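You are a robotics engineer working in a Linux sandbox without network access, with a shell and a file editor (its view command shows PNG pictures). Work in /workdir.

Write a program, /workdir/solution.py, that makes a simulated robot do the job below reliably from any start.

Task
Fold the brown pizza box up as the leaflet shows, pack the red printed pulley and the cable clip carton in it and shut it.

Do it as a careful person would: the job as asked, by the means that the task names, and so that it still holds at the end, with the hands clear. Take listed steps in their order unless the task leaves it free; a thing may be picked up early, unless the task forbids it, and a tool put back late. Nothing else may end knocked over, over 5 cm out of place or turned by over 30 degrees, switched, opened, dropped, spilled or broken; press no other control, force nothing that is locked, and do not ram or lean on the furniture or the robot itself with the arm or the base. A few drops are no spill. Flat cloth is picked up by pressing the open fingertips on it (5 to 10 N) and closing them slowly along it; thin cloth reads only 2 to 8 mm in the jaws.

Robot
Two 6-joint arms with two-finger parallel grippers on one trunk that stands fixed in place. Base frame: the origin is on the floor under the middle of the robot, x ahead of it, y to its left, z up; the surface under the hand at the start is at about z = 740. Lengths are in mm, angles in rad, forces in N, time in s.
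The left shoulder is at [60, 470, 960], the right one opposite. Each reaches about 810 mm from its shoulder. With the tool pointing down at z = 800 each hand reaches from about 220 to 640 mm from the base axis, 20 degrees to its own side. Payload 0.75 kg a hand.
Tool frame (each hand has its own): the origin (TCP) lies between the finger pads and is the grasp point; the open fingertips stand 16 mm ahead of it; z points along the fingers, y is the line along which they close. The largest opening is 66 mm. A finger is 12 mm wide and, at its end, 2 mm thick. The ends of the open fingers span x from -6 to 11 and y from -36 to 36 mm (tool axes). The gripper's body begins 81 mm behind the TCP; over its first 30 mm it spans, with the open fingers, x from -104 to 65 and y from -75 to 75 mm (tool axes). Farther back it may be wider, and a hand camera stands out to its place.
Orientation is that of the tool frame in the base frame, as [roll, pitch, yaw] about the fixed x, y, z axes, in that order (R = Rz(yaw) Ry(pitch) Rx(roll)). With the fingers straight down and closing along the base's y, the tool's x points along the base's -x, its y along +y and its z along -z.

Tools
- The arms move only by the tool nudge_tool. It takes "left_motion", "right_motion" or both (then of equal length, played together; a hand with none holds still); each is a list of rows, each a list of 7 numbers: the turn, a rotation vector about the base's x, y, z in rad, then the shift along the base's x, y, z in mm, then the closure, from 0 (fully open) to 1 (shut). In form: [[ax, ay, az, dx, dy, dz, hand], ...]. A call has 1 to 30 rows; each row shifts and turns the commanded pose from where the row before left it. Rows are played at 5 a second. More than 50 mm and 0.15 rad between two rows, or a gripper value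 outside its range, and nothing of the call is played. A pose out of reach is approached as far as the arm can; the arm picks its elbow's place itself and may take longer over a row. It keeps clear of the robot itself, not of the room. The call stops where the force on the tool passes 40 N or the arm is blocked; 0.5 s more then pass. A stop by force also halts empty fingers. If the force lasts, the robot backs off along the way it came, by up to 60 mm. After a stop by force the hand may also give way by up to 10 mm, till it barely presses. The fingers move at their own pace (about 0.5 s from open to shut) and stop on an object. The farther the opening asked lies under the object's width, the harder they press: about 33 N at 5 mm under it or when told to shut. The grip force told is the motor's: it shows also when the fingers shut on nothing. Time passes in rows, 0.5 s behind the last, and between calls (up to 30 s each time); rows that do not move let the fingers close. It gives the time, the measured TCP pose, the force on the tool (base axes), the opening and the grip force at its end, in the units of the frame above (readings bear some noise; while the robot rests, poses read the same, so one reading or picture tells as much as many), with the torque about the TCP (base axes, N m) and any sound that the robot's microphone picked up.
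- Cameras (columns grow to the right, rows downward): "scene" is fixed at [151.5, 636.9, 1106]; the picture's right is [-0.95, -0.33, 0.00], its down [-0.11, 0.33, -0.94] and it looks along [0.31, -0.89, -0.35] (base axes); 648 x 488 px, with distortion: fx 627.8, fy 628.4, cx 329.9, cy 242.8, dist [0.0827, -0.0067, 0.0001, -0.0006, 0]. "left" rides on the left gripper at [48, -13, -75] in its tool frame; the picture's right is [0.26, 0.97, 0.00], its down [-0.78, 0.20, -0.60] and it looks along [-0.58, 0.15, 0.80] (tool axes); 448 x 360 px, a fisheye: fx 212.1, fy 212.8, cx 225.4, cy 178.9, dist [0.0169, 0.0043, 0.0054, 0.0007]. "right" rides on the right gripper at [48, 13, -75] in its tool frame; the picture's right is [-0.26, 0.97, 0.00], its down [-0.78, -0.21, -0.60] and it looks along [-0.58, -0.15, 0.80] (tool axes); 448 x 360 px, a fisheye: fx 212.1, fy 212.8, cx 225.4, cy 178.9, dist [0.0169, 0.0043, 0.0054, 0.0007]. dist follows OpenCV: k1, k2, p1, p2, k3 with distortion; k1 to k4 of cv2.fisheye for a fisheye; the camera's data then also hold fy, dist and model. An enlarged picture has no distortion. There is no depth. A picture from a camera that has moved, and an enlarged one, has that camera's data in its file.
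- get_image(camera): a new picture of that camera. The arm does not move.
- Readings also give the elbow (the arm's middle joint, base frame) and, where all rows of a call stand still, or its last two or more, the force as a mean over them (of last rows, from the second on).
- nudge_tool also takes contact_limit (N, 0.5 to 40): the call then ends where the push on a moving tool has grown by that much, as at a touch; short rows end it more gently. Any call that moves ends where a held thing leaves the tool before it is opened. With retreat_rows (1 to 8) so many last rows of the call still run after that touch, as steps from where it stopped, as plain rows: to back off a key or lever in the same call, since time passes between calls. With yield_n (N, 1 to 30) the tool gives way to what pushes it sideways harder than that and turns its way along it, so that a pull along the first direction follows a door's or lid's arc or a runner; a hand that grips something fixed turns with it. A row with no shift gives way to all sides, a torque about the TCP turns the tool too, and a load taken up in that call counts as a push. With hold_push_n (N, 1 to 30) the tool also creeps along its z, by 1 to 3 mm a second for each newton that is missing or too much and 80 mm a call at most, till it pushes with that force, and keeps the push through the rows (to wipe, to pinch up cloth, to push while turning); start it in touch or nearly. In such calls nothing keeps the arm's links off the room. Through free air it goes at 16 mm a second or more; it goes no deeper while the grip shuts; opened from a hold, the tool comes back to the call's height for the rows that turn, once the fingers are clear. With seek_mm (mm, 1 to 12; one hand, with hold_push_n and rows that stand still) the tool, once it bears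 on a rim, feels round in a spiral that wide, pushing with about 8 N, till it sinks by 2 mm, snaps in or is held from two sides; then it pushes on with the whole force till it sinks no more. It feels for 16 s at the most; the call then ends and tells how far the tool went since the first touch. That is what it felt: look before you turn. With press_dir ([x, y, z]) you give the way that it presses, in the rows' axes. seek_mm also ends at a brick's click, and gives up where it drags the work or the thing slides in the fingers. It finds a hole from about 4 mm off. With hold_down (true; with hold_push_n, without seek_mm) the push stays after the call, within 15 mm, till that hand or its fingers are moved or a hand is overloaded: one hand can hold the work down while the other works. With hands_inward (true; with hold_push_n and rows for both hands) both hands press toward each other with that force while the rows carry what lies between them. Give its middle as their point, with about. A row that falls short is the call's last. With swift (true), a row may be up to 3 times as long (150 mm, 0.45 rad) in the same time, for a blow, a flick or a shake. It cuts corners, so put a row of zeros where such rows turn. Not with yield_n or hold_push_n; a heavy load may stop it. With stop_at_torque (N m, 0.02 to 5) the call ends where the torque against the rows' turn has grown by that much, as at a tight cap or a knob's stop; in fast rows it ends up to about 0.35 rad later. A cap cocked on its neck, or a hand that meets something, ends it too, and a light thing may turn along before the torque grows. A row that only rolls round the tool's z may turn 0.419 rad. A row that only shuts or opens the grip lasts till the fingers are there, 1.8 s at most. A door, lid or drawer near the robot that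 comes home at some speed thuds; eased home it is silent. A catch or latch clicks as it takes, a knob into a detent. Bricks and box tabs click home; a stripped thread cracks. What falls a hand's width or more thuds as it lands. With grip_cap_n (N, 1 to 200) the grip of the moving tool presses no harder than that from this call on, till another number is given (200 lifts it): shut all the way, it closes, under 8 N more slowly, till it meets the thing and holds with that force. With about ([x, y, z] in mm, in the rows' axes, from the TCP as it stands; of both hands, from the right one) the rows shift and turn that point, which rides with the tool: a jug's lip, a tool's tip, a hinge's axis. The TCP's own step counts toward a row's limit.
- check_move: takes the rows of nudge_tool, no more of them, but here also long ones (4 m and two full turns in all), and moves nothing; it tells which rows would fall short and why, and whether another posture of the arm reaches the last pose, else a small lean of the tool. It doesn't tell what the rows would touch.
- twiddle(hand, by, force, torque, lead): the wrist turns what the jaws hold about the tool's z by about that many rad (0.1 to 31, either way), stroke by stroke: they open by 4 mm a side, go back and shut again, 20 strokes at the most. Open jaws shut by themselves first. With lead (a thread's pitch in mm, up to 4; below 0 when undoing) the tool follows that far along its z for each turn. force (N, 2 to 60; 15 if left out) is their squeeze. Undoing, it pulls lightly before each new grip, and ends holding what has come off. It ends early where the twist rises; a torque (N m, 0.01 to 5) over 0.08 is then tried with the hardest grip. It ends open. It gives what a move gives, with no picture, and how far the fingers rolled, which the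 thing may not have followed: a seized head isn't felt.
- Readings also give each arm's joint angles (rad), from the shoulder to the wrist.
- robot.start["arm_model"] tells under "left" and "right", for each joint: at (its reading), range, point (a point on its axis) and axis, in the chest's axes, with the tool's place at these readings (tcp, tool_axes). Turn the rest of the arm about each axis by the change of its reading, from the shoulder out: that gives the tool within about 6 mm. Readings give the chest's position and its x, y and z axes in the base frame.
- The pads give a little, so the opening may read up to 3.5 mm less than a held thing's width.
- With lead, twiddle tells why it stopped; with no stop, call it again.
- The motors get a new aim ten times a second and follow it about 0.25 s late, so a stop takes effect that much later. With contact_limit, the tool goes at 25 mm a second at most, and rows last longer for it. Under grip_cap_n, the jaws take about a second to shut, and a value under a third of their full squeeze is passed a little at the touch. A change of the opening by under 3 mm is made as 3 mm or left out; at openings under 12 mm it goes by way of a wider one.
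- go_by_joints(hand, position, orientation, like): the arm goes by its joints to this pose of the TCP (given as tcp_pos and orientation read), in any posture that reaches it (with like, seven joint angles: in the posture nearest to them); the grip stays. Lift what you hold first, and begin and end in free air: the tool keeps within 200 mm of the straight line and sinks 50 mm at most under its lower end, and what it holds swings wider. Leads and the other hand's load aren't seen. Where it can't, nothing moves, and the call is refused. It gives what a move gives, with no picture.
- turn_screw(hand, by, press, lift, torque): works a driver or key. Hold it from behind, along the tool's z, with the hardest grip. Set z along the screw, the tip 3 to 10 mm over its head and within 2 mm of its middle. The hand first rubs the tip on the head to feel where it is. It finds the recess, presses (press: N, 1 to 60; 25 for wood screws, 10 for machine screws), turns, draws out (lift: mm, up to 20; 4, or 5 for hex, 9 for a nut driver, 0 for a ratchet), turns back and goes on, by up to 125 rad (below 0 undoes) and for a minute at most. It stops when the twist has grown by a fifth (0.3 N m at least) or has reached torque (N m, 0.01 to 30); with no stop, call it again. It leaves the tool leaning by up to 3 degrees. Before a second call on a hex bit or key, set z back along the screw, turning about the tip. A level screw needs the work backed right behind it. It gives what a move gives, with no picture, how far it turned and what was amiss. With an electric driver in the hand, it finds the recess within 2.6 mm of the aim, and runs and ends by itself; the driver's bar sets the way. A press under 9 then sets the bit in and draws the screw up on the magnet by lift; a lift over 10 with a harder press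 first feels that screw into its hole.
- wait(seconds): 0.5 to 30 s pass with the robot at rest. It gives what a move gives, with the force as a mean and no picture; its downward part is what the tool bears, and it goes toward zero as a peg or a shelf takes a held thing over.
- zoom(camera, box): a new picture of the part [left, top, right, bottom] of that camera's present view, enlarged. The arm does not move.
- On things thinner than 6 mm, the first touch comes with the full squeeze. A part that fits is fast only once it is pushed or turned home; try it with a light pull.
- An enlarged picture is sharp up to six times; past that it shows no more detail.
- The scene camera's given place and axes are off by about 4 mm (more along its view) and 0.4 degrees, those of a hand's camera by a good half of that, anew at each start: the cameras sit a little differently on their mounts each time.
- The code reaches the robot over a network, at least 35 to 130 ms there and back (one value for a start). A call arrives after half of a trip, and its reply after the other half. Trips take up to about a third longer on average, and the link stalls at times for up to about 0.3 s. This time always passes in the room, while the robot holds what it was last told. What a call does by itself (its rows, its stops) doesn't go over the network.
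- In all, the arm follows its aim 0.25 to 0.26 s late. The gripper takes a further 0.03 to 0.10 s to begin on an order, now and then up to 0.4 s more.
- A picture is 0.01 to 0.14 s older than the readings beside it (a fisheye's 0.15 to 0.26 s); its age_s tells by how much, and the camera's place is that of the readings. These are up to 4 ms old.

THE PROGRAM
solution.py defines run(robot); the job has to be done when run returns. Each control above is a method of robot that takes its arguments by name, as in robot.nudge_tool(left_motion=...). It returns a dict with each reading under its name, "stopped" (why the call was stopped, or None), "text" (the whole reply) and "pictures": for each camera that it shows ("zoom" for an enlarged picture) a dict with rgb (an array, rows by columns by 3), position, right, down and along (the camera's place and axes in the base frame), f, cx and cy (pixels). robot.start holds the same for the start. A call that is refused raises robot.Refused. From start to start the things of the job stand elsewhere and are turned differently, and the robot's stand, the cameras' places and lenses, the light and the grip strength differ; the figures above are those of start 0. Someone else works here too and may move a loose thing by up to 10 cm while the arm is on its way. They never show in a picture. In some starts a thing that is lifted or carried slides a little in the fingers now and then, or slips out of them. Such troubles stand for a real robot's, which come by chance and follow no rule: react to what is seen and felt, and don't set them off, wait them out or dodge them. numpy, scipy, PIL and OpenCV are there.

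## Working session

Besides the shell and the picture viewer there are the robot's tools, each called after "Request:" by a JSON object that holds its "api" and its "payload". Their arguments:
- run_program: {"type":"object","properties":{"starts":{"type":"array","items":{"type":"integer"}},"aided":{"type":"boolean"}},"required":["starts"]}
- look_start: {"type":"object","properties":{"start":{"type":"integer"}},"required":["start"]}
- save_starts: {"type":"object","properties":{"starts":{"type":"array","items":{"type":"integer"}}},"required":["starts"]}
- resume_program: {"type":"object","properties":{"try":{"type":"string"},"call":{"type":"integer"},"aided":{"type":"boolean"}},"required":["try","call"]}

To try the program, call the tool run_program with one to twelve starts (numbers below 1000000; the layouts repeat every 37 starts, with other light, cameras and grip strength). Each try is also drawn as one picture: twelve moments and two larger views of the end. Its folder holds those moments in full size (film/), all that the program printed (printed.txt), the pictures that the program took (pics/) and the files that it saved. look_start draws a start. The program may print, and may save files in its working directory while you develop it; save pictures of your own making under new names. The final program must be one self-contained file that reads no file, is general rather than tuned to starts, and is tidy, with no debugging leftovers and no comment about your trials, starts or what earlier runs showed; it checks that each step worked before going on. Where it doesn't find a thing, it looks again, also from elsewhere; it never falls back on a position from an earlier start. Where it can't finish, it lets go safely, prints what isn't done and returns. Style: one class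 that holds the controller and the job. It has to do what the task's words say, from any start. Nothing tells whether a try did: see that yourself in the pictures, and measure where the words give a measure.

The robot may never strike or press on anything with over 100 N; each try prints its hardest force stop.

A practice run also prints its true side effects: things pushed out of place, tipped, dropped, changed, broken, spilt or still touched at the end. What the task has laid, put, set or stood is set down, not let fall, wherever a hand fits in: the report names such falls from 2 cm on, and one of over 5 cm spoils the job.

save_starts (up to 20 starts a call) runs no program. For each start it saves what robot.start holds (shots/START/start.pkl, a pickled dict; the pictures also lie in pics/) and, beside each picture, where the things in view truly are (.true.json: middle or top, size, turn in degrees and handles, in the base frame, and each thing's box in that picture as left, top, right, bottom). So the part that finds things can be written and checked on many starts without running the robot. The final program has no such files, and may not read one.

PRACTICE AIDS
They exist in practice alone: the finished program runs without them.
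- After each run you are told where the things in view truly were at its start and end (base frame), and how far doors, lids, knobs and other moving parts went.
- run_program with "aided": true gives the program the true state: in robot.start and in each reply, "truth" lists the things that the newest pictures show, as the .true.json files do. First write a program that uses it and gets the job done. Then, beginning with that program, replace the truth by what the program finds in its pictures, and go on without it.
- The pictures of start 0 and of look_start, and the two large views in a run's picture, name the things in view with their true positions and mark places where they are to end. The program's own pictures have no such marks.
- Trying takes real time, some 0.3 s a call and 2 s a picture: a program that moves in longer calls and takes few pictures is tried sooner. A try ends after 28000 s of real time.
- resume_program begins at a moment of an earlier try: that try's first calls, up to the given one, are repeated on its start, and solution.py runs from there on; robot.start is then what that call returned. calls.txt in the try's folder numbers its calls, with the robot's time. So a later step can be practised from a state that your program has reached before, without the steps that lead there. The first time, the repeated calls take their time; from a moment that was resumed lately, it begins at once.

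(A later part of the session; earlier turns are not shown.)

```bash
cd /workdir/dev; wc -l p*.py; cat p5_pack.py p6_run.py
```

```text
  232 p1_head.py
  186 p2_motion.py
  349 p3_vision.py
  248 p4_job.py
  129 p5_pack.py
  386 p6_run.py
   37 plan.py
   11 pm.py
 1578 total

    # ------------------------------------------------------------------ packing

    def park(self, hand, x=510, y=190, z=160, lean=20):
        """Hold a hand over its own side of the table, with its camera toward the middle."""
        side = OUTWARD[hand]
        rotation = attitude(-90 * side, -lean, 0.5 * side * lean)
        self.move({hand: [self.aim((x, side * y, z), rotation, SPAN, base=GROUND)]}, free=True)

    def search(self, *names):
        """Look from one place after another, also in the box, till these things are found; the places of all seen."""
        places = {}
        for viewpoint in ((), (self.state[0], -30, 120, 8), (570, 220, 170, 25), (440, 140, 190, 6),
                          (360, 200, 190, 6), (540, 310, 190, 10)):
            views = []
            for hand in HANDS:
                self.park(hand, *viewpoint)
                views.append(self.picture(hand))
                if viewpoint:
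                    self.park(hand)
            for name in ITEMS:
                quality, place = max((self.find_item(view, name) for view in views), key=lambda match: match[0])
                if quality > 0.5:
                    places.setdefault(name, place)
            if places.keys() >= set(names):
                return places
        raise Trouble(f"the {' or the '.join(names)} is nowhere to be seen")

    def footprint(self, place):
        """Points of the outlines of the box's panels as seen from above, with the box at x, y and yaw."""
        return laid(self.rings(heights=(0,)).reshape(-1, 3)[:, :2], place)

    def obstacles(self, name, places):
        """Points of the outlines of the box and of the things other than the named one."""
        others = [laid(ring(ITEMS[other].outline), place) for other, place in places.items() if other != name]
        return np.concatenate([self.footprint(self.state), *others])

    def free_way(self, name, places, reach, shunned=()):
        """A short, clear way for a thing to a spot within this reach that has room and is far from shunned points."""
        spots = np.array(list(product(range(450, 601, 10), np.arange(-330, self.room.left - 50, 10))))
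        spots = spots[np.linalg.norm(self.to_shoulder(nearer_hand(places[name]), spots), axis=1) < reach]
        ways, obstacles = np.linspace(places[name][:2], spots, 24), self.obstacles(name, places)
        scraping = np.clip(ITEMS[name].radius + 8 - gaps(ways, obstacles), 0, None).mean(0)
        crowding = np.clip(90 - gaps(spots, np.concatenate([obstacles, *shunned])), 0, None)
        return ways[:, np.argmin(np.linalg.norm(spots - ways[0], axis=1) + 30 * scraping + crowding ** 2 / 5)]

    def move_aside(self, name, places, shunned):
        """Slide a thing away from the shunned points, or lift it away if something lies across its way."""
        place, way = places[name], self.free_way(name, places, 690, shunned)
        if self.too_far(place) or gaps(way, self.obstacles(name, places)).min() > 12:
            self.draw(name, nearer_hand(place), place, way[-1])
        else:
            spot = self.free_way(name, places, UPRIGHT_REACH - 13, shunned)[-1]
            self.lift_to(name, nearer_hand(place), place, (*spot, 0))

    def close_look(self, name, hand, place, rotation):
        """Hover near a thing and find it anew; None if it is not there."""
        hover = self.aim(rotation @ (22, 0, -60) + (*place[:2], ITEM_HEIGHT), rotation, SPAN, base=GROUND)
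        self.move({hand: [raised(hover, 45), hover]}, free=True)
        quality, seen = self.find_item(self.picture(hand), name)
        least = 0.3 if self.in_box(place) else 0.55
        return seen if quality > least and np.linalg.norm(seen[:2] - place[:2]) < 40 else None

    def in_box(self, place):
        return np.abs(carry(np.linalg.inv(self.box_frame()), (*place[:2], 0))[:2]).max() < 75

    def too_far(self, place):
        """Whether neither hand can take a thing at this place from straight above."""
        return np.linalg.norm(self.to_shoulder(nearer_hand(place), place)) > UPRIGHT_REACH

    def reaching(self, hand, place):
        """An attitude in the base frame in which the fingers point away from the shoulder, toward a place."""
        way = -self.to_shoulder(hand, place)
        lean = np.interp(np.linalg.norm(way), [580, 722], [6, 42.5])
        return turn(EZ, np.degrees(np.arctan2(way[1], way[0]))) @ attitude(0, -lean)

    def draw(self, name, hand, place, target):
        """Press on a thing and slide it to x and y; its new place, or None if it was not there."""
        way = self.to_shoulder(hand, place)
        place = self.close_look(name, hand, place, self.reaching(hand, place[:2] + 45 * unit(way)))
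        if place is None:
            return None
        off_middle = unit(way) * np.clip(np.linalg.norm(way) - 720, 0, 17)
        path = np.linspace(place[:2], target, int(np.linalg.norm(target - place[:2]) / 10) + 2) + off_middle
        first, pull = self.reaching(hand, path[0]), np.r_[2 * unit(target - place[:2]), -6]
        top = ITEM_HEIGHT + CARD * self.in_box(place)
        self.move({hand: [self.aim((*path[0], top + z), first, base=GROUND) for z in (28, 10)]}, free=True)
        height, track = self.touch_down(hand, top, 6), []
        if height < top - 5:
            self.let_go(hand)
            return None
        for point in path[1:]:
            rotation = self.reaching(hand, point)
            z = height + 5 * (abs(rotation[2, 0]) - abs(first[2, 0]))
            track.append(self.aim((*point, z), rotation, push=pull, base=GROUND))
        self.move({hand: track + [self.aim((*path[-1], z + up), rotation, push=-down * EZ, base=GROUND)
                                  for up, down in ((0, 4), (6, 0), (60, 0))]})
        return np.r_[target, place[2]]

    def lift_to(self, name, hand, place, target):
        """Take a thing from straight above and set it down at x, y and yaw; where it is then seen, or None."""
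        item = ITEMS[name]
        for _ in range(2):
            place = self.close_look(name, hand, place, attitude(place[2] % 180 - 90 if item.label else 0))
            if place is None:
                return None
        grip, floor = attitude(place[2] % 180 - 90 if item.label else 0), CARD * self.in_box(target)

        def at(z, width, stride=45.0):
            return self.aim((*place[:2], z + CARD * self.in_box(place)), grip, width, stride=stride, base=GROUND)

        def over(z, width=0.0, x=0.0, **options):
            return self.aim((x, 0, z), attitude(0), width, base=self.box_frame(target), **options)

        self.move({hand: [at(45, SPAN), at(28, SPAN)]}, free=True)
        self.move({hand: [at(5, SPAN, 8)] * 3}, free=True)
        self.move({hand: [at(5, 0)] * 6}, grip_cap_n=20)
        self.check_grip(hand, item.width, "the " + name)
        width = self.opening(hand)
        self.move({hand: [at(20, 0, 8), at(75, 0, 20), over(75, stride=25)]}, free=True)
        self.move({hand: [over(18, stride=15)]}, free=True)
        self.move({hand: [over(3 + floor, stride=4, push=-2 * EZ)] * 2})
        relief = max(self.lag(hand)[2], 0) * EZ
        release = [self.shifted(hand, relief, gap) for gap in (0, 0, width + 14, width + 14, width + 14)]
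        away = [self.shifted(hand, 100 * EZ, width + 14, 20), over(110, SPAN, 15)]
        self.move({hand: release + away}, free=True, grip_cap_n=200)
        quality, place = self.find_item(self.picture(hand), name, floor)
        self.park(hand)
        return place if quality > 0.4 else None

    # ------------------------------------------------------------------ the steps

    def survey(self, yaws):
        """Look the table over from high up with both hands, from one place after another, and find the box."""
        for aside in (0, 80, -80):
            with suppress(Trouble):
                if self.angle("back") > 20:
                    for hand in HANDS:
                        self.park(hand, 450 + aside / 2, 230, 260, 0)
                else:
                    y = aside + (np.clip(self.state[1], -40, 150) if self.room else 20)
                    self.move({"left": [self.aim((380, y + 150, 230), attitude(-90, 0, 5), SPAN, base=GROUND)],
                               "right": [self.aim((380, y - 170, 230), attitude(0, 0, -15), SPAN, base=GROUND)]},
                              free=True)
                views = [self.picture(hand) for hand in HANDS]
                self.judge(views, [{}, *self.doubts], yaws)
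                return views
        raise Trouble("the box is nowhere to be seen")

    def find_blank(self):
        self.room = self.measure_room(self.survey(range(-180, 180, 20)))

    def find_again(self):
        self.survey(self.state[2] + np.arange(-40, 41, 20))

    def make_room(self):
        """Move the things to pack off the stretch of table that the blank is going to sweep, the farthest first."""
        stops = np.array([self.state[:3], self.wall_place("far"), self.lid_place("far")])
        swept = np.concatenate([self.footprint(place) for place in np.linspace(stops[:-1], stops[1:]).reshape(-1, 3)])
        for scale in (1, 1, 0.9, 0.8, 0.6, 0.4):
            places = self.search(*ITEMS)
            in_the_way = [name for name, item in ITEMS.items() if places[name][0] < 580
                          and gaps(laid(scale * ring(item.outline), places[name]), swept).min() < 5]
            if not in_the_way:
                return self.find_again()
            *later, first = sorted(in_the_way, key=lambda name: places[name][0])
            later_ways = [self.free_way(name, {name: places[name]}, 690, [swept]) for name in later]
            self.move_aside(first, places, [swept, *later_ways])
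        raise Trouble("the things to pack stay in the blank's way")

    def inspect(self):
        """Measure the box's place from close by."""
        if self.locked:
            self.move({"left": [self.aim((-45, 75, 140), attitude(0, -5, 0), SPAN)],
                       "right": [self.aim((440, -300, 200), attitude(0, 0, -30), SPAN, base=GROUND)]}, free=True)
        else:
            self.move({"left": [self.aim((0, 90, 140), attitude(-90, 0, 10), SPAN)],
                       "right": [self.aim((0, -130, 140), attitude(-90, 0, -20), SPAN)]}, free=True)
        self.loosen(slice(0, 3), [8, 8, 3])
        self.look("left", 28)
        if not self.locked:
            self.look("right")

    def bring(self, place):
        """Move the box to about this x, y and yaw, unless it stands there."""
        for slack in (1, 1, 1, 1.3, 1.6, 2):
            if np.abs((self.state[:3] - place) / (8, 12, 5)).max() < slack:
                return
            if self.locked:
                if slack == 1:
                    self.inspect()
                self.slide_box(np.array(place, float))
            else:
                self.drag_toward(place)
            self.inspect()
        raise Trouble("the box can't be brought into place")

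    def wall_place(self, side="near"):
        """Where the walls are folded: the far one close to the robot, clear of the things beyond it."""
        return 356 if side == "far" else max(388, self.room.near + 156), max(55, self.room.right + 365), -5

    def lid_place(self, side="near"):
        """Where the wings, the flap and the back wall are folded, so that both hands reach the lid."""
        return 360 if side == "far" else max(380, self.room.near + 148), max(150, self.room.right + 400), 0

    def fold_up(self, panel, hand, level, rotation, peak, dwell, holder, view_from):
        """Fold a flat panel up while the other hand holds the card down, and see that it stands."""
        if self.angle(panel) > 0.42 * peak:
            return
        self.doubts = [{panel: angle} for angle in (0.6 * peak if dwell else 0.47 * peak, 0.25 * peak, 4)]
        self.hold(OTHER[hand], *holder)
        if self.angle(panel) < 15:
            self.crack(panel, hand, level, rotation)
        self.bend(panel, hand, level, rotation, peak, dwell)
        self.move({hand: [view_from]}, free=True)
        self.judge([self.picture(hand)], self.doubts)
        if self.angle(panel) < 0.38 * peak:
            raise Trouble(f"the {panel} does not stand")
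        self.let_go(OTHER[hand])

    def fold_wall(self, side):
        self.bring(self.wall_place(side))
        rotation, peak = (attitude(-85, 5, 30), 140) if side == "far" else (attitude(-95, -5, 15), 135)
        level, sign = np.clip(107 - self.state[1], 0, 52), SIDES[side]
        holder = (-15 * sign, level - 6), attitude(-90, 0, -37)
        view_from = self.aim((95 * sign, level + 25, 130), attitude(-90, 0, 15), SPAN)
        self.fold_up(side + " wall", "left", level, rotation, peak, 12, holder, view_from)

    def fold_ears(self, end, hand, rotation, peak, dwell, least, view_from):
        """Sweep both ears of one end inward till they stay past the least angle."""
        ears = [f"{side} {end} ear" for side in SIDES]
        for _ in range(3):
            self.move({hand: [view_from]}, free=True)
            view = self.look(hand)
            short = [ear for ear in ears if self.read_crease(view, ear, -16, 120) < least]
            if not short:
                return
            for ear in short:
                self.sweep_ear(ear, hand, rotation, peak, dwell)
        raise Trouble(f"the {end} ears don't stay in")

    def fold_back_ears(self):
        self.bring(self.wall_place())
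        view_from = self.aim((0, -135, 110), attitude(-90, 0, -25), SPAN)
        self.move({"right": [view_from]}, free=True)
        self.hold("left", (0, 10), attitude(-90, 0, 30))
        self.fold_ears("back", "right", attitude(-90, 0, -25), 135, 4, 60, view_from)
        self.let_go("left")

    def fold_front_ears(self):
        self.bring(self.wall_place())
        self.hold_near_wall()
        view_from = self.aim((0, 120, 125), attitude(-90, 0, 20), SPAN)
        self.fold_ears("front", "left", attitude(-90, 0, 27), 135, 4, 65, view_from)

    def fold_front(self):
        """Raise the front wall and bend its top over; both spring half way back."""
        def at(angles, force=0.0, stride=45.0):
            return self.on_inner((-44, 178), angles, lean, 24, 1, force, stride)

        self.hold_near_wall()
        self.doubts = [{"front": front, "rim": rim, "inner": 2} for front, rim in ((50, 48), (48, 5), (10, 5))]
        lean, (x, y, yaw) = attitude(0, 0, 33), self.state[:3]
        self.move({"left": [self.aim((0, 150, 130), attitude(0, 0, 25), SPAN)]}, free=True)
        self.raise_front((x, min(y, self.room.left - 218), yaw))
        self.move({"left": [at((90, rim, inner), force, 4) for rim, inner, force
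                            in ((25, 10, 7), (40, 10, 6), (55, 8, 5), (70, 8, 4), (85, 8, 3))]})
        self.dwell(3)
        easing = [at((front, rim, 0)) for front, rim in ((90, 70), (80, 50), (60, 40), (45, 35))]
        away = [self.aim((-44, 150, 110), lean, 24, 1), self.aim((0, 150, 115), attitude(0, 0, 20), 60, -1)]
        self.move({"left": easing + away}, free=True)
        self.loosen(slice(0, 3), [4, 4, 2])
        self.judge([self.picture("left")], self.doubts)
        if min(self.angle("front"), self.angle("rim")) < 28:
            raise Trouble("the front wall does not stand")

    def roll_inner_wall(self):
        """Bring the front wall upright again and roll the inner wall down into the box with one finger."""
        def at(angles, lean, width=60, force=0.0, stride=45.0):
            return self.on_inner((0, 176), angles, attitude(0, 0, lean), width, -1, force, stride)

        front, rim, inner = (self.angle(panel) for panel in ("front", "rim", "inner"))
        self.move({"left": [raised(at((front - 8, rim - 5, inner), 20), z) for z in (30, 0)]}, free=True)
        track = [at((front + (90 - front) * share, rim + (88 - rim) * share, inner + 5 * share), 20 - 17 * share,
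                    force=4 * share, stride=6) for share in (0.3, 0.6, 0.8, 1)]
        for angle, force in ((15, 7), (25, 8), (40, 6), (55, 5), (66, 4)):
            y = carry(self.folded(front=90, rim=92, inner=angle)["inner"], (0, 176, 0))[1]
            if angle > inner:
                track += [at((90, 92, angle), 0, min(60, 91 - y), force, 4)] * 2
        self.move({"left": track})

    def pinch_inner_wall(self):
        """Pinch the double wall, rocking the hand to ease the tabs over the floor, and push them into their slots."""
        def at(z, width=0.0, lean=0.0, **options):
            return self.aim((0, 83.2, z), attitude(0, 0, lean), width, **options)

        for width in (50, 26, 26):
            self.move({"left": [at(12, width, -3)] * 3 + [at(12, 0, lean) for lean in (1, 5, 5, -3, 5, -3, 5, 0)]})
            if self.opening("left") < 13:
                break
        if self.opening("left") < 13 and not self.clicks:
            self.move({"left": [at(12)] * 3}, grip_cap_n=8)
            self.move({"left": [at(z, stride=2, push=-push * EZ) for z, push in ((8, 6), (6, 10), (6, 10))]})
        self.move({"left": [at(12, width) for width in (14, 14, 30, 30)] + [at(75, 30)]}, grip_cap_n=200)

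    def press_rim(self):
        """Bear on top of the double wall, harder and harder, till its tabs click."""
        self.move({"left": [self.aim((0, 80, z), attitude(-90, 0, 8)) for z in (80, 62)]}, free=True)
        self.touch_down("left", 53, 10)
        for force in (15, 20, 25, 30):
            if not self.clicks and self.force("left")[2] < 27:
                self.move({"left": [self.shifted("left", push=-force * EZ)] * 3})
        self.let_go("left")

    def lock_front(self):
        """Roll the inner wall down into the box and press its tabs into their slots."""
        locked = {"front": 89.5, "rim": 83, "inner": 96.5}
        self.hold_near_wall()
        if self.angle("front") < 78:
            self.clicks, self.doubts = 0, [{"front": 51, "rim": 48, "inner": max(12, self.angle("inner"))}]
            self.roll_inner_wall()
        else:
            self.move({"left": [self.aim((0, 83.2, z), attitude(0), 50) for z in (100, 60)]}, free=True)
        self.doubts = [locked, {"front": 51, "rim": 55, "inner": 45}]
        self.pinch_inner_wall()
        self.move({"left": [self.aim((0, 110, 130), attitude(0, 0, 15), SPAN)]}, free=True)
        if self.judge([self.picture("left")], self.doubts):
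            raise Trouble("the double wall has sprung open")
        if not self.clicks:
            self.press_rim()
        if not self.clicks:
            raise Trouble("the tabs have not clicked")
        self.expect(locked | {f"{side} {part}": 89.5 for side in SIDES for part in ("wall", "front ear")}, 0.7)
        self.locked = True
        self.move({"right": [self.on_wall(z, width) for z, width in ((22, 0), (22, 30), (22, 30), (90, 30))]})

    def fold_wing(self, side):
        self.bring(self.lid_place(side))
        view_from = self.aim((0, -265, 130), attitude(-90, 0, -20), SPAN)
        self.move({"left": [self.aim((0, -120, 130), attitude(-90, 0, 25))], "right": [view_from]}, free=True)
        rotation = attitude(-95, 5, -28) if side == "far" else attitude(-85, -5, -22)
        holder = (-15 * SIDES[side], -203), attitude(-90, 0, 35)
        self.fold_up(side + " wing", "right", -248, rotation, 165, 8, holder, view_from)

    def fold_flap(self):
        self.bring(self.lid_place())
        view_from = self.aim((-10, -335, 120), attitude(-60, -5, -25), SPAN)
        self.move({"right": [view_from]}, free=True)
        self.fold_up("flap", "right", -15, attitude(-5, -28, -5), 112, 0, ((20, -202), attitude(-65, 0, 32)), view_from)

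    def fold_back(self):
        """Set the back ears square, so that they leave room for the back wall, and raise that wall."""
        self.bring(self.lid_place())
        view_from = self.aim((0, -190, 120), attitude(-90, 0, -35), SPAN)
        self.move({"left": [self.aim((0, -100, 130), attitude(-45, 0, 25)),
                            self.aim((0, 25, 110), attitude(0, 0, 27))]}, free=True)
        self.hold("left", (0, 25), attitude(0, 0, 27))
        self.fold_ears("back", "right", attitude(-90, 0, -35), 155, 8, 86, view_from)
        self.move({"right": [self.aim((0, -250, 130), attitude(-45, 0, -35), SPAN),
                             self.aim((0, -340, 100), attitude(0, 0, -33), 30)]}, free=True)
        self.read_crease(self.look("right"), "flap", 20, 90)
        self.doubts = [{"back": back, "lid": lid} for back, lid in ((44, 16), (20, 5), (10, 45))]
        self.raise_back()
        self.let_go("left")
        self.judge([self.picture(hand) for hand in HANDS], self.doubts)
        if self.angle("back") < 28:
            raise Trouble("the back wall does not stand")

    def pack(self, name):
        """Fetch a thing with the nearer hand and set it down in the box, whose lid is turned toward the robot."""
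        self.bring((max(340, self.room.near + 110), 0, -90))
        slot = np.r_[laid((0, ITEMS[name].slot), self.state), self.state[2] + 90]
        for _ in range(6):
            places = self.search(name)
            place, hand = places[name], nearer_hand(places[name])
            if self.in_box(place):
                place = self.draw(name, hand, place, laid((0, max(0, ITEMS[name].slot)), self.state))
            elif self.too_far(place) or place[0] < 440 or gaps(place[:2], self.obstacles(name, places)) < 50:
                place = self.draw(name, hand, place, self.free_way(name, places, UPRIGHT_REACH - 13)[-1])
            if place is not None:
                place = self.lift_to(name, hand, place, slot)
            if place is not None and self.in_box(place):
                return
        raise Trouble(f"the {name} can't be taken")

    def bring_lid_over(self):
        """The right hand pushes the lid over while the left holds the box; then they change roles."""
        def on_lid(back, lid, reach=80, force=0.0, off=0.0):
            return self.on_lid(back, lid, reach, attitude(0, 0, -60), force=force, along=-force / 2, off=off)

        steep, (back, lid, flap) = attitude(0, 0, 50), (self.angle(panel) for panel in ("back", "lid", "flap"))
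        self.move({"left": [self.aim((0, 80, z), steep) for z in (90, 62)]}, free=True)
        self.touch_down("left", 52, 12)
        for track in ([on_lid(back, lid, reach, off=off) for reach, off in ((190, 60), (110, 40), (80, 10))],
                      [on_lid(up, max(over, lid), force=2)
                       for up, over in ((55, 18), (65, 22), (75, 26), (85, 30), (90, 35))],
                      [on_lid(90, over, force=2) for over in (max(42, lid), max(50, lid), 56)]):
            self.move({"right": track}, free=True)
        self.move({"left": [self.shifted("left"), self.aim((0, 125, 70), steep),
                            self.aim((0, 125, 165), attitude(0, 0, 25), SPAN)]}, free=True)
        self.expect({"back": 90, "lid": 56}, 3)
        self.expect({"flap": flap}, 6)
        self.loosen(slice(0, 3), [2, 6, 1])
        self.look("left")
        lid, flap = self.angle("back") + self.angle("lid") - 89, self.angle("flap")
        self.move({"left": [raised(self.astride(lid, flap, off=4), z) for z in (25, 8)]}, free=True)
        self.move({"left": [self.astride(over, flap, off=4) for over in np.linspace(lid, max(lid + 4, 64), 3)]},
                  free=True)
        self.move({"right": [on_lid(90, 56, off=15), self.aim((0, -100, 90), attitude(0, 0, -55)),
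                             self.aim((0, -108, 46), attitude(0, 0, -45))]}, free=True)
        self.move({"right": [self.on_back(1, stride=6)]})

    def tuck_flap(self):
        """Bend the flap well in, then lower the lid till the flap's edge is behind the front wall."""
        def play(stages, spare):
            for lid, flap, reach, force in stages:
                force = np.clip(force - spare, 0, 5)
                self.press_on({"left": [self.astride(lid, flap, reach, force)], "right": [self.on_back(1 + force)]})
                if self.opening("left") > self.arms["left"].width + 7:
                    raise Trouble("a finger has slid off the flap")
                spare += self.lag("left") @ self.folded(back=89, lid=lid)["lid"][:3, 1] / 6
            return spare

        spare = play([(64, 70, 27, 1), (64, 83, 27, 2), (64, 95, 27, 3), (64, 106, 27, 3.5)], 0)
        for more in (0, 6, 12):
            play([(65, 113 + more, 27, 3.5), (70.5, 113 + more, 27, 3.5), (75.5, 112 + more, 26, 3.5),
                  (79.5, 107 + more, 25, 3)], spare)
            if self.lag("left")[2] < 5:
                return
        raise Trouble("the flap does not go in")

    def shut_lid(self):
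        """Bring the lid over with its wings and its flap inside, press it home and see that it stays."""
        behind = attitude(0, 0, -45)
        if self.angle("back") + self.angle("lid") < 150:
            self.bring((380, 60, 0))
            self.move({"left": [self.aim((0, 90, 130), attitude(0, 0, 25), SPAN)],
                       "right": [self.aim((-40, -290, 150), behind, SPAN)]}, free=True)
            self.loosen([CREASE["back"], CREASE["lid"]], [3, 3])
            self.look("left")
            self.doubts = [{"back": back, "lid": lid, "flap": flap}
                           for back, lid, flap in ((88, 92, 88), (88, 84, 85), (51, 35, 68), (51, 52, 55))]
            self.bring_lid_over()
            self.tuck_flap()
            for stage in ((80, 40, 35), (82, 20, 43), (84, 0, 40)):
                self.press_on({"left": [self.on_top(*stage)], "right": [self.on_back(2)]})
        else:
            self.move({"left": [raised(self.on_top(84, 0, 30, 0), z) for z in (60, 0)]}, free=True)
        self.press_on({"left": [self.on_top(87, 0, 30, 2)]})
        self.move({"left": [self.on_top(90, 0, 30, 2.5)] * 3})
        height = self.tip("left", -1)[2]
        self.dwell(6)
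        self.move({"left": [self.shifted("left", 8 * EZ, stride=4), self.shifted("left", 60 * EZ),
                            self.aim((0, 170, 200), attitude(0, 0, 25), SPAN)],
                   "right": [self.shifted("right", (0, -25, 5)), self.aim((0, -230, 120), behind, SPAN)]}, free=True)
        self.loosen(slice(0, 3), [4, 6, 2])
        if self.judge([self.picture(hand) for hand in HANDS], self.doubts) > 1 or height > 58:
            raise Trouble("the lid is not shut")

    # ------------------------------------------------------------------ the whole job

    def withdraw(self):
        """Stop pushing, let go, and draw each hand back along its own axis."""
        with suppress(Trouble):
            self.move({hand: [self.shifted(hand)] * 2 for hand in HANDS})
        for hand in reversed(HANDS):
            with suppress(Trouble):
                self.move({hand: [self.shifted(hand, width=min(SPAN, self.opening(hand) + 14))] * 3}, grip_cap_n=200)
            for _ in range(5):
                if self.tip(hand)[2] < 160:
                    with suppress(Trouble):
                        backward = -self.box_frame()[:3, :3].T @ self.pose(hand)[:3, 2]
                        self.move({hand: [self.shifted(hand, 50 * backward, stride=17)]})

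    def attempt(self, what, step, *arguments):
        """Do a step; after a trouble, clear the hands, find the box anew and try again. Tells whether it is done."""
        self.doubts = []
        for tries in range(TRIES):
            try:
                if tries and self.room:
                    self.find_again()
                step(*arguments)
                return True
            except Trouble as trouble:
                print(f"Trouble in trying to {what}: {trouble}")
                self.withdraw()
        return False

    def steps(self):
        return [("find the blank", self.find_blank),
                ("make room for the blank", self.make_room),
                *((f"fold the {side} wall up", self.fold_wall, side) for side in ("far", "near")),
                ("fold the back ears in", self.fold_back_ears),
                ("fold the front ears in", self.fold_front_ears),
                ("fold the front wall up", self.fold_front),
                ("lock the inner wall's tabs", self.lock_front),
                *((f"fold the {side} wing in", self.fold_wing, side) for side in ("far", "near")),
                ("fold the flap in", self.fold_flap),
                ("fold the back wall up", self.fold_back),
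                *((f"pack the {name}", self.pack, name) for name in ITEMS),
                ("shut the lid", self.shut_lid)]

    def work(self):
        for hand in HANDS:
            self.fit_fingers(self.prepared(hand, self.reading["pictures"][hand]))
        steps = self.steps()
        for index, step in enumerate(steps):
            if not self.attempt(*step):
                print("Not done:", ", ".join(what for what, *_ in steps[index:]))
                return
        print("The box is folded, packed and shut.")


def run(robot):
    Job(robot).work()
```

```bash
cd /workdir; cp -r dev dev_final2; sed -n 633,700p runs/079_start103/log.txt | cut -c1-220; sed -n 890,960p runs/079_start103/log.txt | cut -c1-220
```

```text
== step 13 pack the carton
#445 714s L tip[-173.7  176.2  160.3] lag[0.4 1.  0.3] F[ 3.2  6.  -0.4] w66 box[345 4 741] -86 nS=88.8 fS=88.8 nFE=89.6 fFE=89.6 nBE=85.7 fBE=98.5 FW=89.5 WT=82.6 IW=96.5
#446 715s box[345 4 741] -86 nS=88.8 fS=88.8 nFE=89.6 fFE=89.6 nBE=85.7 fBE=98.5 FW=89.5 WT=82.6 IW=96.5
#447 pic left box[345 4 741] -86 nS=88.8 fS=88.8 nFE=89.6 fFE=89.6 nBE=85.7 fBE=98.5 FW=89.5 WT=82.6 IW=96.5
#448 716s R tip[201.5 160.5 162.1] lag[-3.9  3.2  2.1] F[-0.8  1.9  1.2] w66 box[345 4 741] -86 nS=88.8 fS=88.8 nFE=89.6 fFE=89.6 nBE=85.7 fBE=98.5 FW=89.5 WT=82.6 IW=96.5
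#449 717s box[345 4 741] -86 nS=88.8 fS=88.8 nFE=89.6 fFE=89.6 nBE=85.7 fBE=98.5 FW=89.5 WT=82.6 IW=96.5
#450 pic right box[345 4 741] -86 nS=88.8 fS=88.8 nFE=89.6 fFE=89.6 nBE=85.7 fBE=98.5 FW=89.5 WT=82.6 IW=96.5
  item pulley 0.0 None ([360.0, 9.0, 751.0], -149.0, 0)
  item pulley 0.28 [357.2  19.7   0. ] ([360.0, 9.0, 751.0], -149.0, 0)
  item carton 0.7 [569.7 161.6  63. ] ([567.0, 163.0, 748.0], -27.0, 0)
  item carton 0.46 [571.9 170.8  60. ] ([567.0, 163.0, 748.0], -27.0, 0)
  draw carton left [569.7 161.6  63. ] [520. 150.]
#451 720s L tip[-160.   211.    76.2] lag[-1.5  0.4  1.8] F[-0.1  1.   0.3] w66 box[345 4 741] -86 nS=88.8 fS=88.8 nFE=89.6 fFE=89.6 nBE=85.7 fBE=98.5 FW=89.5 WT=82.6 IW=96.5
#452 721s box[345 4 741] -86 nS=88.8 fS=88.8 nFE=89.6 fFE=89.6 nBE=85.7 fBE=98.5 FW=89.5 WT=82.6 IW=96.5
#453 pic left box[345 4 741] -86 nS=88.8 fS=88.8 nFE=89.6 fFE=89.6 nBE=85.7 fBE=98.5 FW=89.5 WT=82.6 IW=96.5
  item carton 0.7 [566.5 162.3  61.5] ([567.0, 163.0, 748.0], -27.0, 0)
#454 722s L tip[-143.1  227.    23.8] lag[ 0.7 -3.6 -3.2] F[-1.5 -1.7  1.3] w0 box[345 4 741] -86 nS=88.8 fS=88.8 nFE=89.6 fFE=89.6 nBE=85.7 fBE=98.5 FW=89.5 WT=82.6 IW=96.5
#455 724s L tip[-142.   228.6   19.7] lag[ 1.8 -2.   0.3] F[-2.7 -4.3  8.5] w0 box[345 4 741] -86 nS=88.8 fS=88.8 nFE=89.6 fFE=89.6 nBE=85.7 fBE=98.5 FW=89.5 WT=82.6 IW=96.5
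#456 725s L tip[-141.6  229.    19.9] lag[0.4 0.4 0.2] F[-2.  -4.1  6. ] w0 box[345 4 741] -86 nS=88.8 fS=88.8 nFE=89.6 fFE=89.6 nBE=85.7 fBE=98.5 FW=89.5 WT=82.6 IW=96.5
  touch l err 1.4
#457 727s L tip[-132.6  183.9   77. ] lag[ 1.2  0.4 -2.5] F[ 1.   1.4 -3.3] w0 box[345 4 741] -86 nS=88.8 fS=88.8 nFE=89.6 fFE=89.6 nBE=85.7 fBE=98.5 FW=89.5 WT=82.6 IW=96.5
#458 729s L tip[-144.1  165.    77.2] lag[1.1 0.2 0.2] F[-0.8 -1.2  1.4] w66 box[345 4 741] -86 nS=88.8 fS=88.8 nFE=89.6 fFE=89.6 nBE=85.7 fBE=98.5 FW=89.5 WT=82.6 IW=96.5
#459 730s box[345 4 741] -86 nS=88.8 fS=88.8 nFE=89.6 fFE=89.6 nBE=85.7 fBE=98.5 FW=89.5 WT=82.6 IW=96.5
#460 pic left box[345 4 741] -86 nS=88.8 fS=88.8 nFE=89.6 fFE=89.6 nBE=85.7 fBE=98.5 FW=89.5 WT=82.6 IW=96.5
  item carton 0.83 [523.2 149.6  57. ] ([525.0, 150.0, 748.0], -31.0, 0)
#461 732s L tip[-147.6  169.6   79.6] lag[-1.6  0.6  2.6] F[0.  0.  1.3] w66 box[345 4 741] -86 nS=88.8 fS=88.8 nFE=89.6 fFE=89.6 nBE=85.7 fBE=98.5 FW=89.5 WT=82.6 IW=96.5
#462 733s box[345 4 741] -86 nS=88.8 fS=88.8 nFE=89.6 fFE=89.6 nBE=85.7 fBE=98.5 FW=89.5 WT=82.6 IW=96.5
#463 pic left box[345 4 741] -86 nS=88.8 fS=88.8 nFE=89.6 fFE=89.6 nBE=85.7 fBE=98.5 FW=89.5 WT=82.6 IW=96.5
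  item carton 0.58 [539.2 174.9 237.8] ([525.0, 150.0, 748.0], -31.0, 0)
#464 734s L tip[-161.8  201.4   25.2] lag[-4.1 -2.3 -2.9] F[-1.2 -1.9  1.1] w66 box[345 4 741] -86 nS=88.8 fS=88.8 nFE=89.6 fFE=89.6 nBE=85.7 fBE=98.5 FW=89.5 WT=82.6 IW=96.5
#465 736s L tip[-156.   206.6   18.1] lag[ 1.5  2.6 13.2] F[-6.3 -8.5 17.2] w66 box[345 4 741] -86 nS=88.8 fS=88.8 nFE=89.6 fFE=89.6 nBE=85.7 fBE=98.5 FW=89.5 WT=82.6 IW=96.5
#466 739s L tip[-148.7  206.9   18.2] lag[ 8.7  2.7 13.3] F[ 1.8  0.5 15.8] w0 box[345 4 741] -86 nS=88.8 fS=88.8 nFE=89.6 fFE=89.6 nBE=85.7 fBE=98.5 FW=89.5 WT=82.6 IW=96.5
!! TROUBLE Trouble in trying to pack the carton: the left hand has no proper hold of the carton
#467 740s L tip[-148.8  207.    18.2] lag[ 8.7  2.8 13.3] F[ 2.1  2.5 15.9] w0 R tip[204.9 159.  156. ] lag[-0.7  1.8 -4. ] F[-1.6  3.8  1.4] w66 box[345 4 741] -86 nS=88.8 fS=88.8 nFE=89.6 fFE=89.6 nBE=85.7 fBE=98.5 FW=
#468 742s R tip[205.  158.9 155.9] lag[-0.6  1.7 -4.1] F[-2.3  3.2  0.7] w66 box[345 4 741] -86 nS=88.8 fS=88.8 nFE=89.6 fFE=89.6 nBE=85.7 fBE=98.5 FW=89.5 WT=82.6 IW=96.5
#469 743s R tip[214.8 139.6 204.9] lag[ 2.3 -0.4 -1.5] F[-2.8  5.1 -1.3] w66 box[345 4 741] -86 nS=88.8 fS=88.8 nFE=89.6 fFE=89.6 nBE=85.7 fBE=98.5 FW=89.5 WT=82.6 IW=96.5
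#470 744s L tip[-150.   208.4   18.3] lag[ 7.4  4.2 13.4] F[-3.2 -4.4 13.5] w14 box[345 4 741] -86 nS=88.8 fS=88.8 nFE=89.6 fFE=89.6 nBE=85.7 fBE=98.5 FW=89.5 WT=82.6 IW=96.5
#471 746s L tip[-155.4  202.9   50. ] lag[ 3.4  0.4 -5. ] F[ 1.2  0.3 -2.7] w14 box[345 4 741] -86 nS=88.8 fS=88.8 nFE=89.6 fFE=89.6 nBE=85.7 fBE=98.5 FW=89.5 WT=82.6 IW=96.5
#472 747s L tip[-155.   204.1  100.3] lag[ 3.5  1.2 -4.7] F[ 0.9  1.8 -2.7] w14 box[345 4 741] -86 nS=88.8 fS=88.8 nFE=89.6 fFE=89.6 nBE=85.7 fBE=98.5 FW=89.5 WT=82.6 IW=96.5
#473 748s L tip[-154.8  204.8  151.8] lag[ 3.5  1.6 -3.2] F[ 0.8  0.4 -2.5] w14 box[345 4 741] -86 nS=88.8 fS=88.8 nFE=89.6 fFE=89.6 fBE=98.5 FW=89.5 WT=82.6 IW=96.5 fW=101.0
#474 749s L tip[-155.6  204.9  206. ] lag[2.4 1.5 1. ] F[-4.4 -6.7 -1.3] w14 box[345 4 741] -86 nS=88.8 fS=88.8 nFE=89.6 fFE=89.6 fBE=98.5 FW=89.5 WT=82.6 IW=96.5 fW=101.0
#475 751s L tip[-211.7  123.4  265.2] lag[5.4 6.3 5.1] F[4.6 6.6 0.2] w66 box[345 4 741] -86 nS=88.8 fS=88.8 nFE=89.6 fFE=89.6 fBE=98.5 FW=89.5 WT=82.6 IW=96.5 fW=101.0
#476 753s R tip[245.2  97.9 256.8] lag[ 2.5  2.6 -3.2] F[ 2.  -5.  -0.8] w66 box[345 4 741] -86 nS=88.8 fS=88.8 nFE=89.6 fFE=89.6 fBE=98.5 FW=89.5 WT=82.6 IW=96.5 nW=101.8 fW=101.0
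#477 754s box[345 4 741] -86 nS=88.8 fS=88.8 nFE=89.6 fFE=89.6 fBE=98.5 FW=89.5 WT=82.6 IW=96.5 nW=101.8 fW=101.0
#478 pic left box[345 4 741] -86 nS=88.8 fS=88.8 nFE=89.6 fFE=89.6 fBE=98.5 FW=89.5 WT=82.6 IW=96.5 nW=101.8 fW=101.0
#479 pic right box[345 4 741] -86 nS=88.8 fS=88.8 nFE=89.6 fFE=89.6 fBE=98.5 FW=89.5 WT=82.6 IW=96.5 nW=101.8 fW=101.0
  fit l 0.96 [341.4   2.8 -87.3] FW=90 WT=83 IW=97 BW=47 LID=13 FL=60 nS=89 nFE=89 nBE=86 nW=104 fS=90 fFE=89 fBE=100 fW=105
  fit r 0.97 [342.5   7.1 -87.3] FW=90 WT=83 IW=97 BW=47 LID=13 FL=60 nS=89 nFE=89 nBE=86 nW=104 fS=90 fFE=89 fBE=100 fW=105
  judged 0 cover 0.38
#480 756s L tip[-173.9  172.6  165.3] lag[ 0.8 -3.3  5.3] F[-0.2  0.7  1.5] w66 box[345 4 741] -86 nS=88.8 fS=88.8 nFE=89.6 fFE=89.6 nBE=85.7 FW=89.5 WT=82.6 IW=96.5 fW=101.0
#481 757s box[345 4 741] -86 nS=88.8 fS=88.8 nFE=89.6 fFE=89.6 nBE=85.7 FW=89.5 WT=82.6 IW=96.5 fW=101.0
#482 pic left box[345 4 741] -86 nS=88.8 fS=88.8 nFE=89.6 fFE=89.6 nBE=85.7 FW=89.5 WT=82.6 IW=96.5 fW=101.0
#483 758s R tip[205.4 154.8 160.5] lag[ 0.5 -3.1  0.5] F[0.6 1.9 1.9] w66 box[345 4 741] -86 nS=88.8 fS=88.8 nFE=89.6 fFE=89.6 nBE=85.7 fBE=98.5 FW=89.5 WT=82.6 IW=96.5
#484 759s box[345 4 741] -86 nS=88.8 fS=88.8 nFE=89.6 fFE=89.6 nBE=85.7 fBE=98.5 FW=89.5 WT=82.6 IW=96.5
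#485 pic right box[345 4 741] -86 nS=88.8 fS=88.8 nFE=89.6 fFE=89.6 nBE=85.7 fBE=98.5 FW=89.5 WT=82.6 IW=96.5
  item pulley 0.0 None ([360.0, 9.0, 751.0], -149.0, 0)
  item pulley 0.32 [355.2  19.4   0. ] ([360.0, 9.0, 751.0], -149.0, 0)
  item carton 0.74 [535.7 157.5  57. ] ([534.0, 158.0, 748.0], -32.0, 0)
  item carton 0.46 [532.9 163.9  54. ] ([534.0, 158.0, 748.0], -32.0, 0)
#486 762s L tip[-155.   183.    72.9] lag[-1.1  0.4 -4.1] F[0.6 1.  2.2] w66 box[345 4 741] -86 nS=88.8 fS=88.8 nFE=89.6 fFE=89.6 nBE=85.7 fBE=98.5 FW=89.5 WT=82.6 IW=96.5
#487 763s box[345 4 741] -86 nS=88.8 fS=88.8 nFE=89.6 fFE=89.6 nBE=85.7 fBE=98.5 FW=89.5 WT=82.6 IW=96.5
#488 pic left box[345 4 741] -86 nS=88.8 fS=88.8 nFE=89.6 fFE=89.6 nBE=85.7 fBE=98.5 FW=89.5 WT=82.6 IW=96.5
  item carton 0.54 [549.2 183.  235.5] ([534.0, 158.0, 748.0], -32.0, 0)
#489 766s L tip[-174.7  174.9  158.6] lag[ 0.  -0.8 -1.3] F[ 3.9  4.5 -0.7] w66 box[345 4 741] -86 nS=88.8 fS=88.8 nFE=89.6 fFE=89.6 nBE=85.7 fBE=98.5 FW=89.5 WT=82.6 IW=96.5
#490 767s box[345 4 741] -86 nS=88.8 fS=88.8 nFE=89.6 fFE=89.6 nBE=85.7 fBE=98.5 FW=89.5 WT=82.6 IW=96.5
#491 pic left box[345 4 741] -86 nS=88.8 fS=88.8 nFE=89.6 fFE=89.6 nBE=85.7 fBE=98.5 FW=89.5 WT=82.6 IW=96.5
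#492 768s R tip[205.1 154.  155.7] lag[ 0.2 -3.9 -4.2] F[ 1.8 -3.1  0.7] w66 box[345 4 741] -86 nS=88.8 fS=88.8 nFE=89.6 fFE=89.6 nBE=85.7 fBE=98.5 FW=89.5 WT=82.6 IW=96.5
#493 769s box[345 4 741] -86 nS=88.8 fS=88.8 nFE=89.6 fFE=89.6 nBE=85.7 fBE=98.5 FW=89.5 WT=82.6 IW=96.5
  item pulley 0.0 None ([360.0, 9.0, 751.0], -149.0, 0)
  item pulley 0.23 [353.4  20.6   0. ] ([360.0, 9.0, 751.0], -149.0, 0)
  item carton 0.72 [535.5 159.4  57. ] ([534.0, 158.0, 748.0], -32.0, 0)
  item carton 0.45 [532.7 164.3  54. ] ([534.0, 158.0, 748.0], -32.0, 0)
#619 905s L tip[-155.2  184.6   75.2] lag[-0.7 -0.2 -1.8] F[0.7 0.2 1.6] w66 box[345 4 741] -86 nS=88.8 fS=88.8 nFE=89.6 fFE=89.6 nBE=85.7 fBE=98.5 FW=89.5 WT=82.6 IW=96.5
#620 906s box[345 4 741] -86 nS=88.8 fS=88.8 nFE=89.6 fFE=89.6 nBE=85.7 fBE=98.5 FW=89.5 WT=82.6 IW=96.5
#621 pic left box[345 4 741] -86 nS=88.8 fS=88.8 nFE=89.6 fFE=89.6 nBE=85.7 fBE=98.5 FW=89.5 WT=82.6 IW=96.5
  item carton 0.53 [551.  183.9 235.5] ([534.0, 158.0, 748.0], -32.0, 0)
#622 908s L tip[-173.9  178.7  158. ] lag[-0.2  0.6 -1.9] F[ 3.3  5.4 -0.3] w66 box[345 4 741] -86 nS=88.8 fS=88.8 nFE=89.6 fFE=89.6 nBE=85.7 fBE=98.5 FW=89.5 WT=82.6 IW=96.5
#623 910s box[345 4 741] -86 nS=88.8 fS=88.8 nFE=89.6 fFE=89.6 nBE=85.7 fBE=98.5 FW=89.5 WT=82.6 IW=96.5
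#624 pic left box[345 4 741] -86 nS=88.8 fS=88.8 nFE=89.6 fFE=89.6 nBE=85.7 fBE=98.5 FW=89.5 WT=82.6 IW=96.5
#625 910s R tip[203.9 157.8 160.9] lag[-1.9 -2.2  0.9] F[-0.1  1.4  2.2] w66 box[345 4 741] -86 nS=88.8 fS=88.8 nFE=89.6 fFE=89.6 nBE=85.7 fBE=98.5 FW=89.5 WT=82.6 IW=96.5
#626 912s box[345 4 741] -86 nS=88.8 fS=88.8 nFE=89.6 fFE=89.6 nBE=85.7 fBE=98.5 FW=89.5 WT=82.6 IW=96.5
#627 pic right box[345 4 741] -86 nS=88.8 fS=88.8 nFE=89.6 fFE=89.6 nBE=85.7 fBE=98.5 FW=89.5 WT=82.6 IW=96.5
  item pulley 0.0 None ([360.0, 9.0, 751.0], -149.0, 0)
  item pulley 0.29 [352.9  20.6   0. ] ([360.0, 9.0, 751.0], -149.0, 0)
  item carton 0.73 [534.8 158.9  57. ] ([534.0, 158.0, 748.0], -32.0, 0)
  item carton 0.46 [533.  163.4  56.2] ([534.0, 158.0, 748.0], -32.0, 0)
#628 915s L tip[-157.7  183.8   74.8] lag[-3.5 -0.4 -2.1] F[0.8 0.5 2.8] w66 box[345 4 741] -86 nS=88.8 fS=88.8 nFE=89.6 fFE=89.6 nBE=85.7 fBE=98.5 FW=89.5 WT=82.6 IW=96.5
#629 916s box[345 4 741] -86 nS=88.8 fS=88.8 nFE=89.6 fFE=89.6 nBE=85.7 fBE=98.5 FW=89.5 WT=82.6 IW=96.5
#630 pic left box[345 4 741] -86 nS=88.8 fS=88.8 nFE=89.6 fFE=89.6 nBE=85.7 fBE=98.5 FW=89.5 WT=82.6 IW=96.5
  item carton 0.54 [549.5 184.4 235.5] ([534.0, 158.0, 748.0], -32.0, 0)
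#631 918s L tip[-171.3  180.2  160.7] lag[2.4 2.1 0.8] F[ 3.4  4.6 -0.9] w66 box[345 4 741] -86 nS=88.8 fS=88.8 nFE=89.6 fFE=89.6 nBE=85.7 fBE=98.5 FW=89.5 WT=82.6 IW=96.5
#632 919s box[345 4 741] -86 nS=88.8 fS=88.8 nFE=89.6 fFE=89.6 nBE=85.7 fBE=98.5 FW=89.5 WT=82.6 IW=96.5
#633 pic left box[345 4 741] -86 nS=88.8 fS=88.8 nFE=89.6 fFE=89.6 nBE=85.7 fBE=98.5 FW=89.5 WT=82.6 IW=96.5
#634 920s R tip[205.7 157.6 156.8] lag[-0.3 -2.4 -3.2] F[ 1.9 -2.3  0.2] w66 box[345 4 741] -86 nS=88.8 fS=88.8 nFE=89.6 fFE=89.6 nBE=85.7 fBE=98.5 FW=89.5 WT=82.6 IW=96.5
#635 922s box[345 4 741] -86 nS=88.8 fS=88.8 nFE=89.6 fFE=89.6 nBE=85.7 fBE=98.5 FW=89.5 WT=82.6 IW=96.5
#636 pic right box[345 4 741] -86 nS=88.8 fS=88.8 nFE=89.6 fFE=89.6 nBE=85.7 fBE=98.5 FW=89.5 WT=82.6 IW=96.5
  item pulley 0.0 None ([360.0, 9.0, 751.0], -149.0, 0)
  item pulley 0.36 [353.   20.7   0. ] ([360.0, 9.0, 751.0], -149.0, 0)
  item carton 0.73 [534.9 159.4  57. ] ([534.0, 158.0, 748.0], -32.0, 0)
  item carton 0.46 [534.3 163.   54. ] ([534.0, 158.0, 748.0], -32.0, 0)
#637 924s L tip[-153.8  186.4   79. ] lag[0.8 2.2 2.1] F[-0.2  1.   1.3] w66 box[345 4 741] -86 nS=88.8 fS=88.8 nFE=89.6 fFE=89.6 nBE=85.7 fBE=98.5 FW=89.5 WT=82.6 IW=96.5
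#638 926s box[345 4 741] -86 nS=88.8 fS=88.8 nFE=89.6 fFE=89.6 nBE=85.7 fBE=98.5 FW=89.5 WT=82.6 IW=96.5
#639 pic left box[345 4 741] -86 nS=88.8 fS=88.8 nFE=89.6 fFE=89.6 nBE=85.7 fBE=98.5 FW=89.5 WT=82.6 IW=96.5
  item carton 0.54 [550.2 184.5 235.5] ([534.0, 158.0, 748.0], -32.0, 0)
#640 928s L tip[-172.6  178.   158.5] lag[ 1.1 -0.2 -1.5] F[ 3.5  4.5 -1.1] w66 box[345 4 741] -86 nS=88.8 fS=88.8 nFE=89.6 fFE=89.6 nBE=85.7 fBE=98.5 FW=89.5 WT=82.6 IW=96.5
#641 929s box[345 4 741] -86 nS=88.8 fS=88.8 nFE=89.6 fFE=89.6 nBE=85.7 fBE=98.5 FW=89.5 WT=82.6 IW=96.5
#642 pic left box[345 4 741] -86 nS=88.8 fS=88.8 nFE=89.6 fFE=89.6 nBE=85.7 fBE=98.5 FW=89.5 WT=82.6 IW=96.5
#643 930s R tip[206.7 158.1 156.7] lag[ 0.6 -1.7 -3.3] F[ 3.  -3.6 -0.4] w66 box[345 4 741] -86 nS=88.8 fS=88.8 nFE=89.6 fFE=89.6 nBE=85.7 fBE=98.5 FW=89.5 WT=82.6 IW=96.5
#644 931s box[345 4 741] -86 nS=88.8 fS=88.8 nFE=89.6 fFE=89.6 nBE=85.7 fBE=98.5 FW=89.5 WT=82.6 IW=96.5
#645 pic right box[345 4 741] -86 nS=88.8 fS=88.8 nFE=89.6 fFE=89.6 nBE=85.7 fBE=98.5 FW=89.5 WT=82.6 IW=96.5
  item pulley 0.0 None ([360.0, 9.0, 751.0], -149.0, 0)
  item pulley 0.38 [353.2  21.4   0. ] ([360.0, 9.0, 751.0], -149.0, 0)
  item carton 0.73 [535.7 159.   57. ] ([534.0, 158.0, 748.0], -32.0, 0)
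  item carton 0.46 [533.7 164.1  57. ] ([534.0, 158.0, 748.0], -32.0, 0)
#646 934s L tip[-154.4  185.4   77.8] lag[-0.1  0.4  0.9] F[-0.  -0.5  1.8] w66 box[345 4 741] -86 nS=88.8 fS=88.8 nFE=89.6 fFE=89.6 nBE=85.7 fBE=98.5 FW=89.5 WT=82.6 IW=96.5
#647 935s box[345 4 741] -86 nS=88.8 fS=88.8 nFE=89.6 fFE=89.6 nBE=85.7 fBE=98.5 FW=89.5 WT=82.6 IW=96.5
#648 pic left box[345 4 741] -86 nS=88.8 fS=88.8 nFE=89.6 fFE=89.6 nBE=85.7 fBE=98.5 FW=89.5 WT=82.6 IW=96.5
  item carton 0.55 [549.8 184.1 235.5] ([534.0, 158.0, 748.0], -32.0, 0)
#649 937s L tip[-181.1  200.    76.5] lag[-2.1 -0.6 -0.5] F[0.3 0.2 1.9] w66 box[345 4 741] -86 nS=88.8 fS=88.8 nFE=89.6 fFE=89.6 nBE=85.7 fBE=98.5 FW=89.5 WT=82.6 IW=96.5
#650 938s box[345 4 741] -86 nS=88.8 fS=88.8 nFE=89.6 fFE=89.6 nBE=85.7 fBE=98.5 FW=89.5 WT=82.6 IW=96.5
#651 pic left box[345 4 741] -86 nS=88.8 fS=88.8 nFE=89.6 fFE=89.6 nBE=85.7 fBE=98.5 FW=89.5 WT=82.6 IW=96.5
  item carton 0.73 [533.1 159.2  57. ] ([534.0, 158.0, 748.0], -32.0, 0)
#652 939s L tip[-139.2  195.    24.4] lag[ 2.6 -4.9 -3.6] F[-2.3 -5.   0.7] w66 box[345 4 741] -86 nS=88.8 fS=88.8 nFE=89.6 fFE=89.6 nBE=85.7 fBE=98.5 FW=89.5 WT=82.6 IW=96.5
#653 941s L tip[-141.   201.1    6.2] lag[0.7 1.  1.2] F[ 0.4 -0.2  1.5] w66 box[345 4 741] -86 nS=88.8 fS=88.8 nFE=89.6 fFE=89.6 nBE=85.7 fBE=98.5 FW=89.5 WT=82.6 IW=96.5
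#654 943s L tip[-141.3  200.4    4.8] lag[ 0.4  0.3 -0.2] F[0.9 0.5 3.3] w41 box[345 4 741] -86 nS=88.8 fS=88.8 nFE=89.6 fFE=89.6 nBE=85.7 fBE=98.5 FW=89.5 WT=82.6 IW=96.5
#655 947s L tip[  3.3 -46.3  77.9] lag[ 3.3 -0.7  3. ] F[-6.1 -2.9  0.1] w41 box[345 4 741] -86 nS=88.8 fS=88.8 nFE=89.6 nBE=85.7 fBE=98.5 FW=89.5 WT=82.6 IW=96.5 BW=40.8 LID=15.7 nW=101.8 fW=101.0
#656 949s L tip[  0.6 -44.7  17.7] lag[ 0.6  1.1 -0.3] F[0.  0.2 1.2] w41 box[345 4 741] -86 nS=88.8 fS=88.8 nFE=89.6 fFE=89.6 nBE=85.7 fBE=98.5 FW=89.5 WT=82.6 IW=96.5 BW=40.8 LID=15.7 nW=101.8
#657 950s L tip[ -0.7 -45.4   8. ] lag[-0.8  0.5  2.4] F[-2.2 -0.7 11.8] w41 box[345 3 741] -86 nS=88.8 fS=88.8 nFE=89.6 fFE=89.6 nBE=85.7 fBE=98.5 FW=89.5 WT=82.6 IW=96.5 BW=40.8 LID=15.7 nW=101.8
#658 954s L tip[ -1.3 -25.4 108.8] lag[-1.4  5.5 -1.1] F[-4.6 -2.3  0. ] w66 box[345 3 741] -86 nS=88.8 fS=88.8 nFE=89.6 nBE=85.7 fBE=98.5 FW=89.5 WT=82.6 IW=96.5 BW=40.8 LID=15.7 nW=101.8 fW=101.0
#659 955s box[345 3 741] -86 nS=88.8 fS=88.8 nFE=89.6 nBE=85.7 fBE=98.5 FW=89.5 WT=82.6 IW=96.5 BW=40.8 LID=15.7 nW=101.8 fW=101.0
#660 pic left box[345 3 741] -86 nS=88.8 fS=88.8 nFE=89.6 nBE=85.7 fBE=98.5 FW=89.5 WT=82.6 IW=96.5 BW=40.8 LID=15.7 nW=101.8 fW=101.0
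  item carton 0.82 [292.4   7.9  91.5] ([295.0, 6.0, 751.0], 4.0, 0)
#661 958s L tip[-177.   178.   156.7] lag[-3.2  0.3 -3.1] F[ 1.8  3.4 -1. ] w66 box[345 3 741] -86 nS=88.8 fS=88.8 nFE=89.6 fFE=89.6 nBE=85.7 fBE=98.5 FW=89.5 WT=82.6 IW=96.5
== mark s14 call 661
== step 14 shut the lid
#662 962s L tip[-41.8  74.7 140.3] lag[ 3.1 -0.2  0.3] F[-4.2 -4.5 -0.6] w66 R tip[318.7  88.6 199.7] lag[ 6.1  3.5 -0. ] F[-1.5  5.  -0.4] w66 box[345 3 741] -86 nS=88.8 fS=88.8 nFE=89.6 fFE=89.6 nBE=85.7 fBE=98.5 FW=89
#663 963s box[345 3 741] -86 nS=88.8 fS=88.8 nFE=89.6 fFE=89.6 nBE=85.7 fBE=98.5 FW=89.5 WT=82.6 IW=96.5 BW=40.8 LID=15.7 nW=101.8
#664 pic left box[345 3 741] -86 nS=88.8 fS=88.8 nFE=89.6 fFE=89.6 nBE=85.7 fBE=98.5 FW=89.5 WT=82.6 IW=96.5 BW=40.8 LID=15.7 nW=101.8
  fit l 0.85 [343.5   8.8 -87.3] FW=90 WT=83 IW=97 BW=46 LID=13 FL=60 nS=89 nFE=89 nBE=86 nW=104 fS=90 fFE=89 fBE=100 fW=105
```

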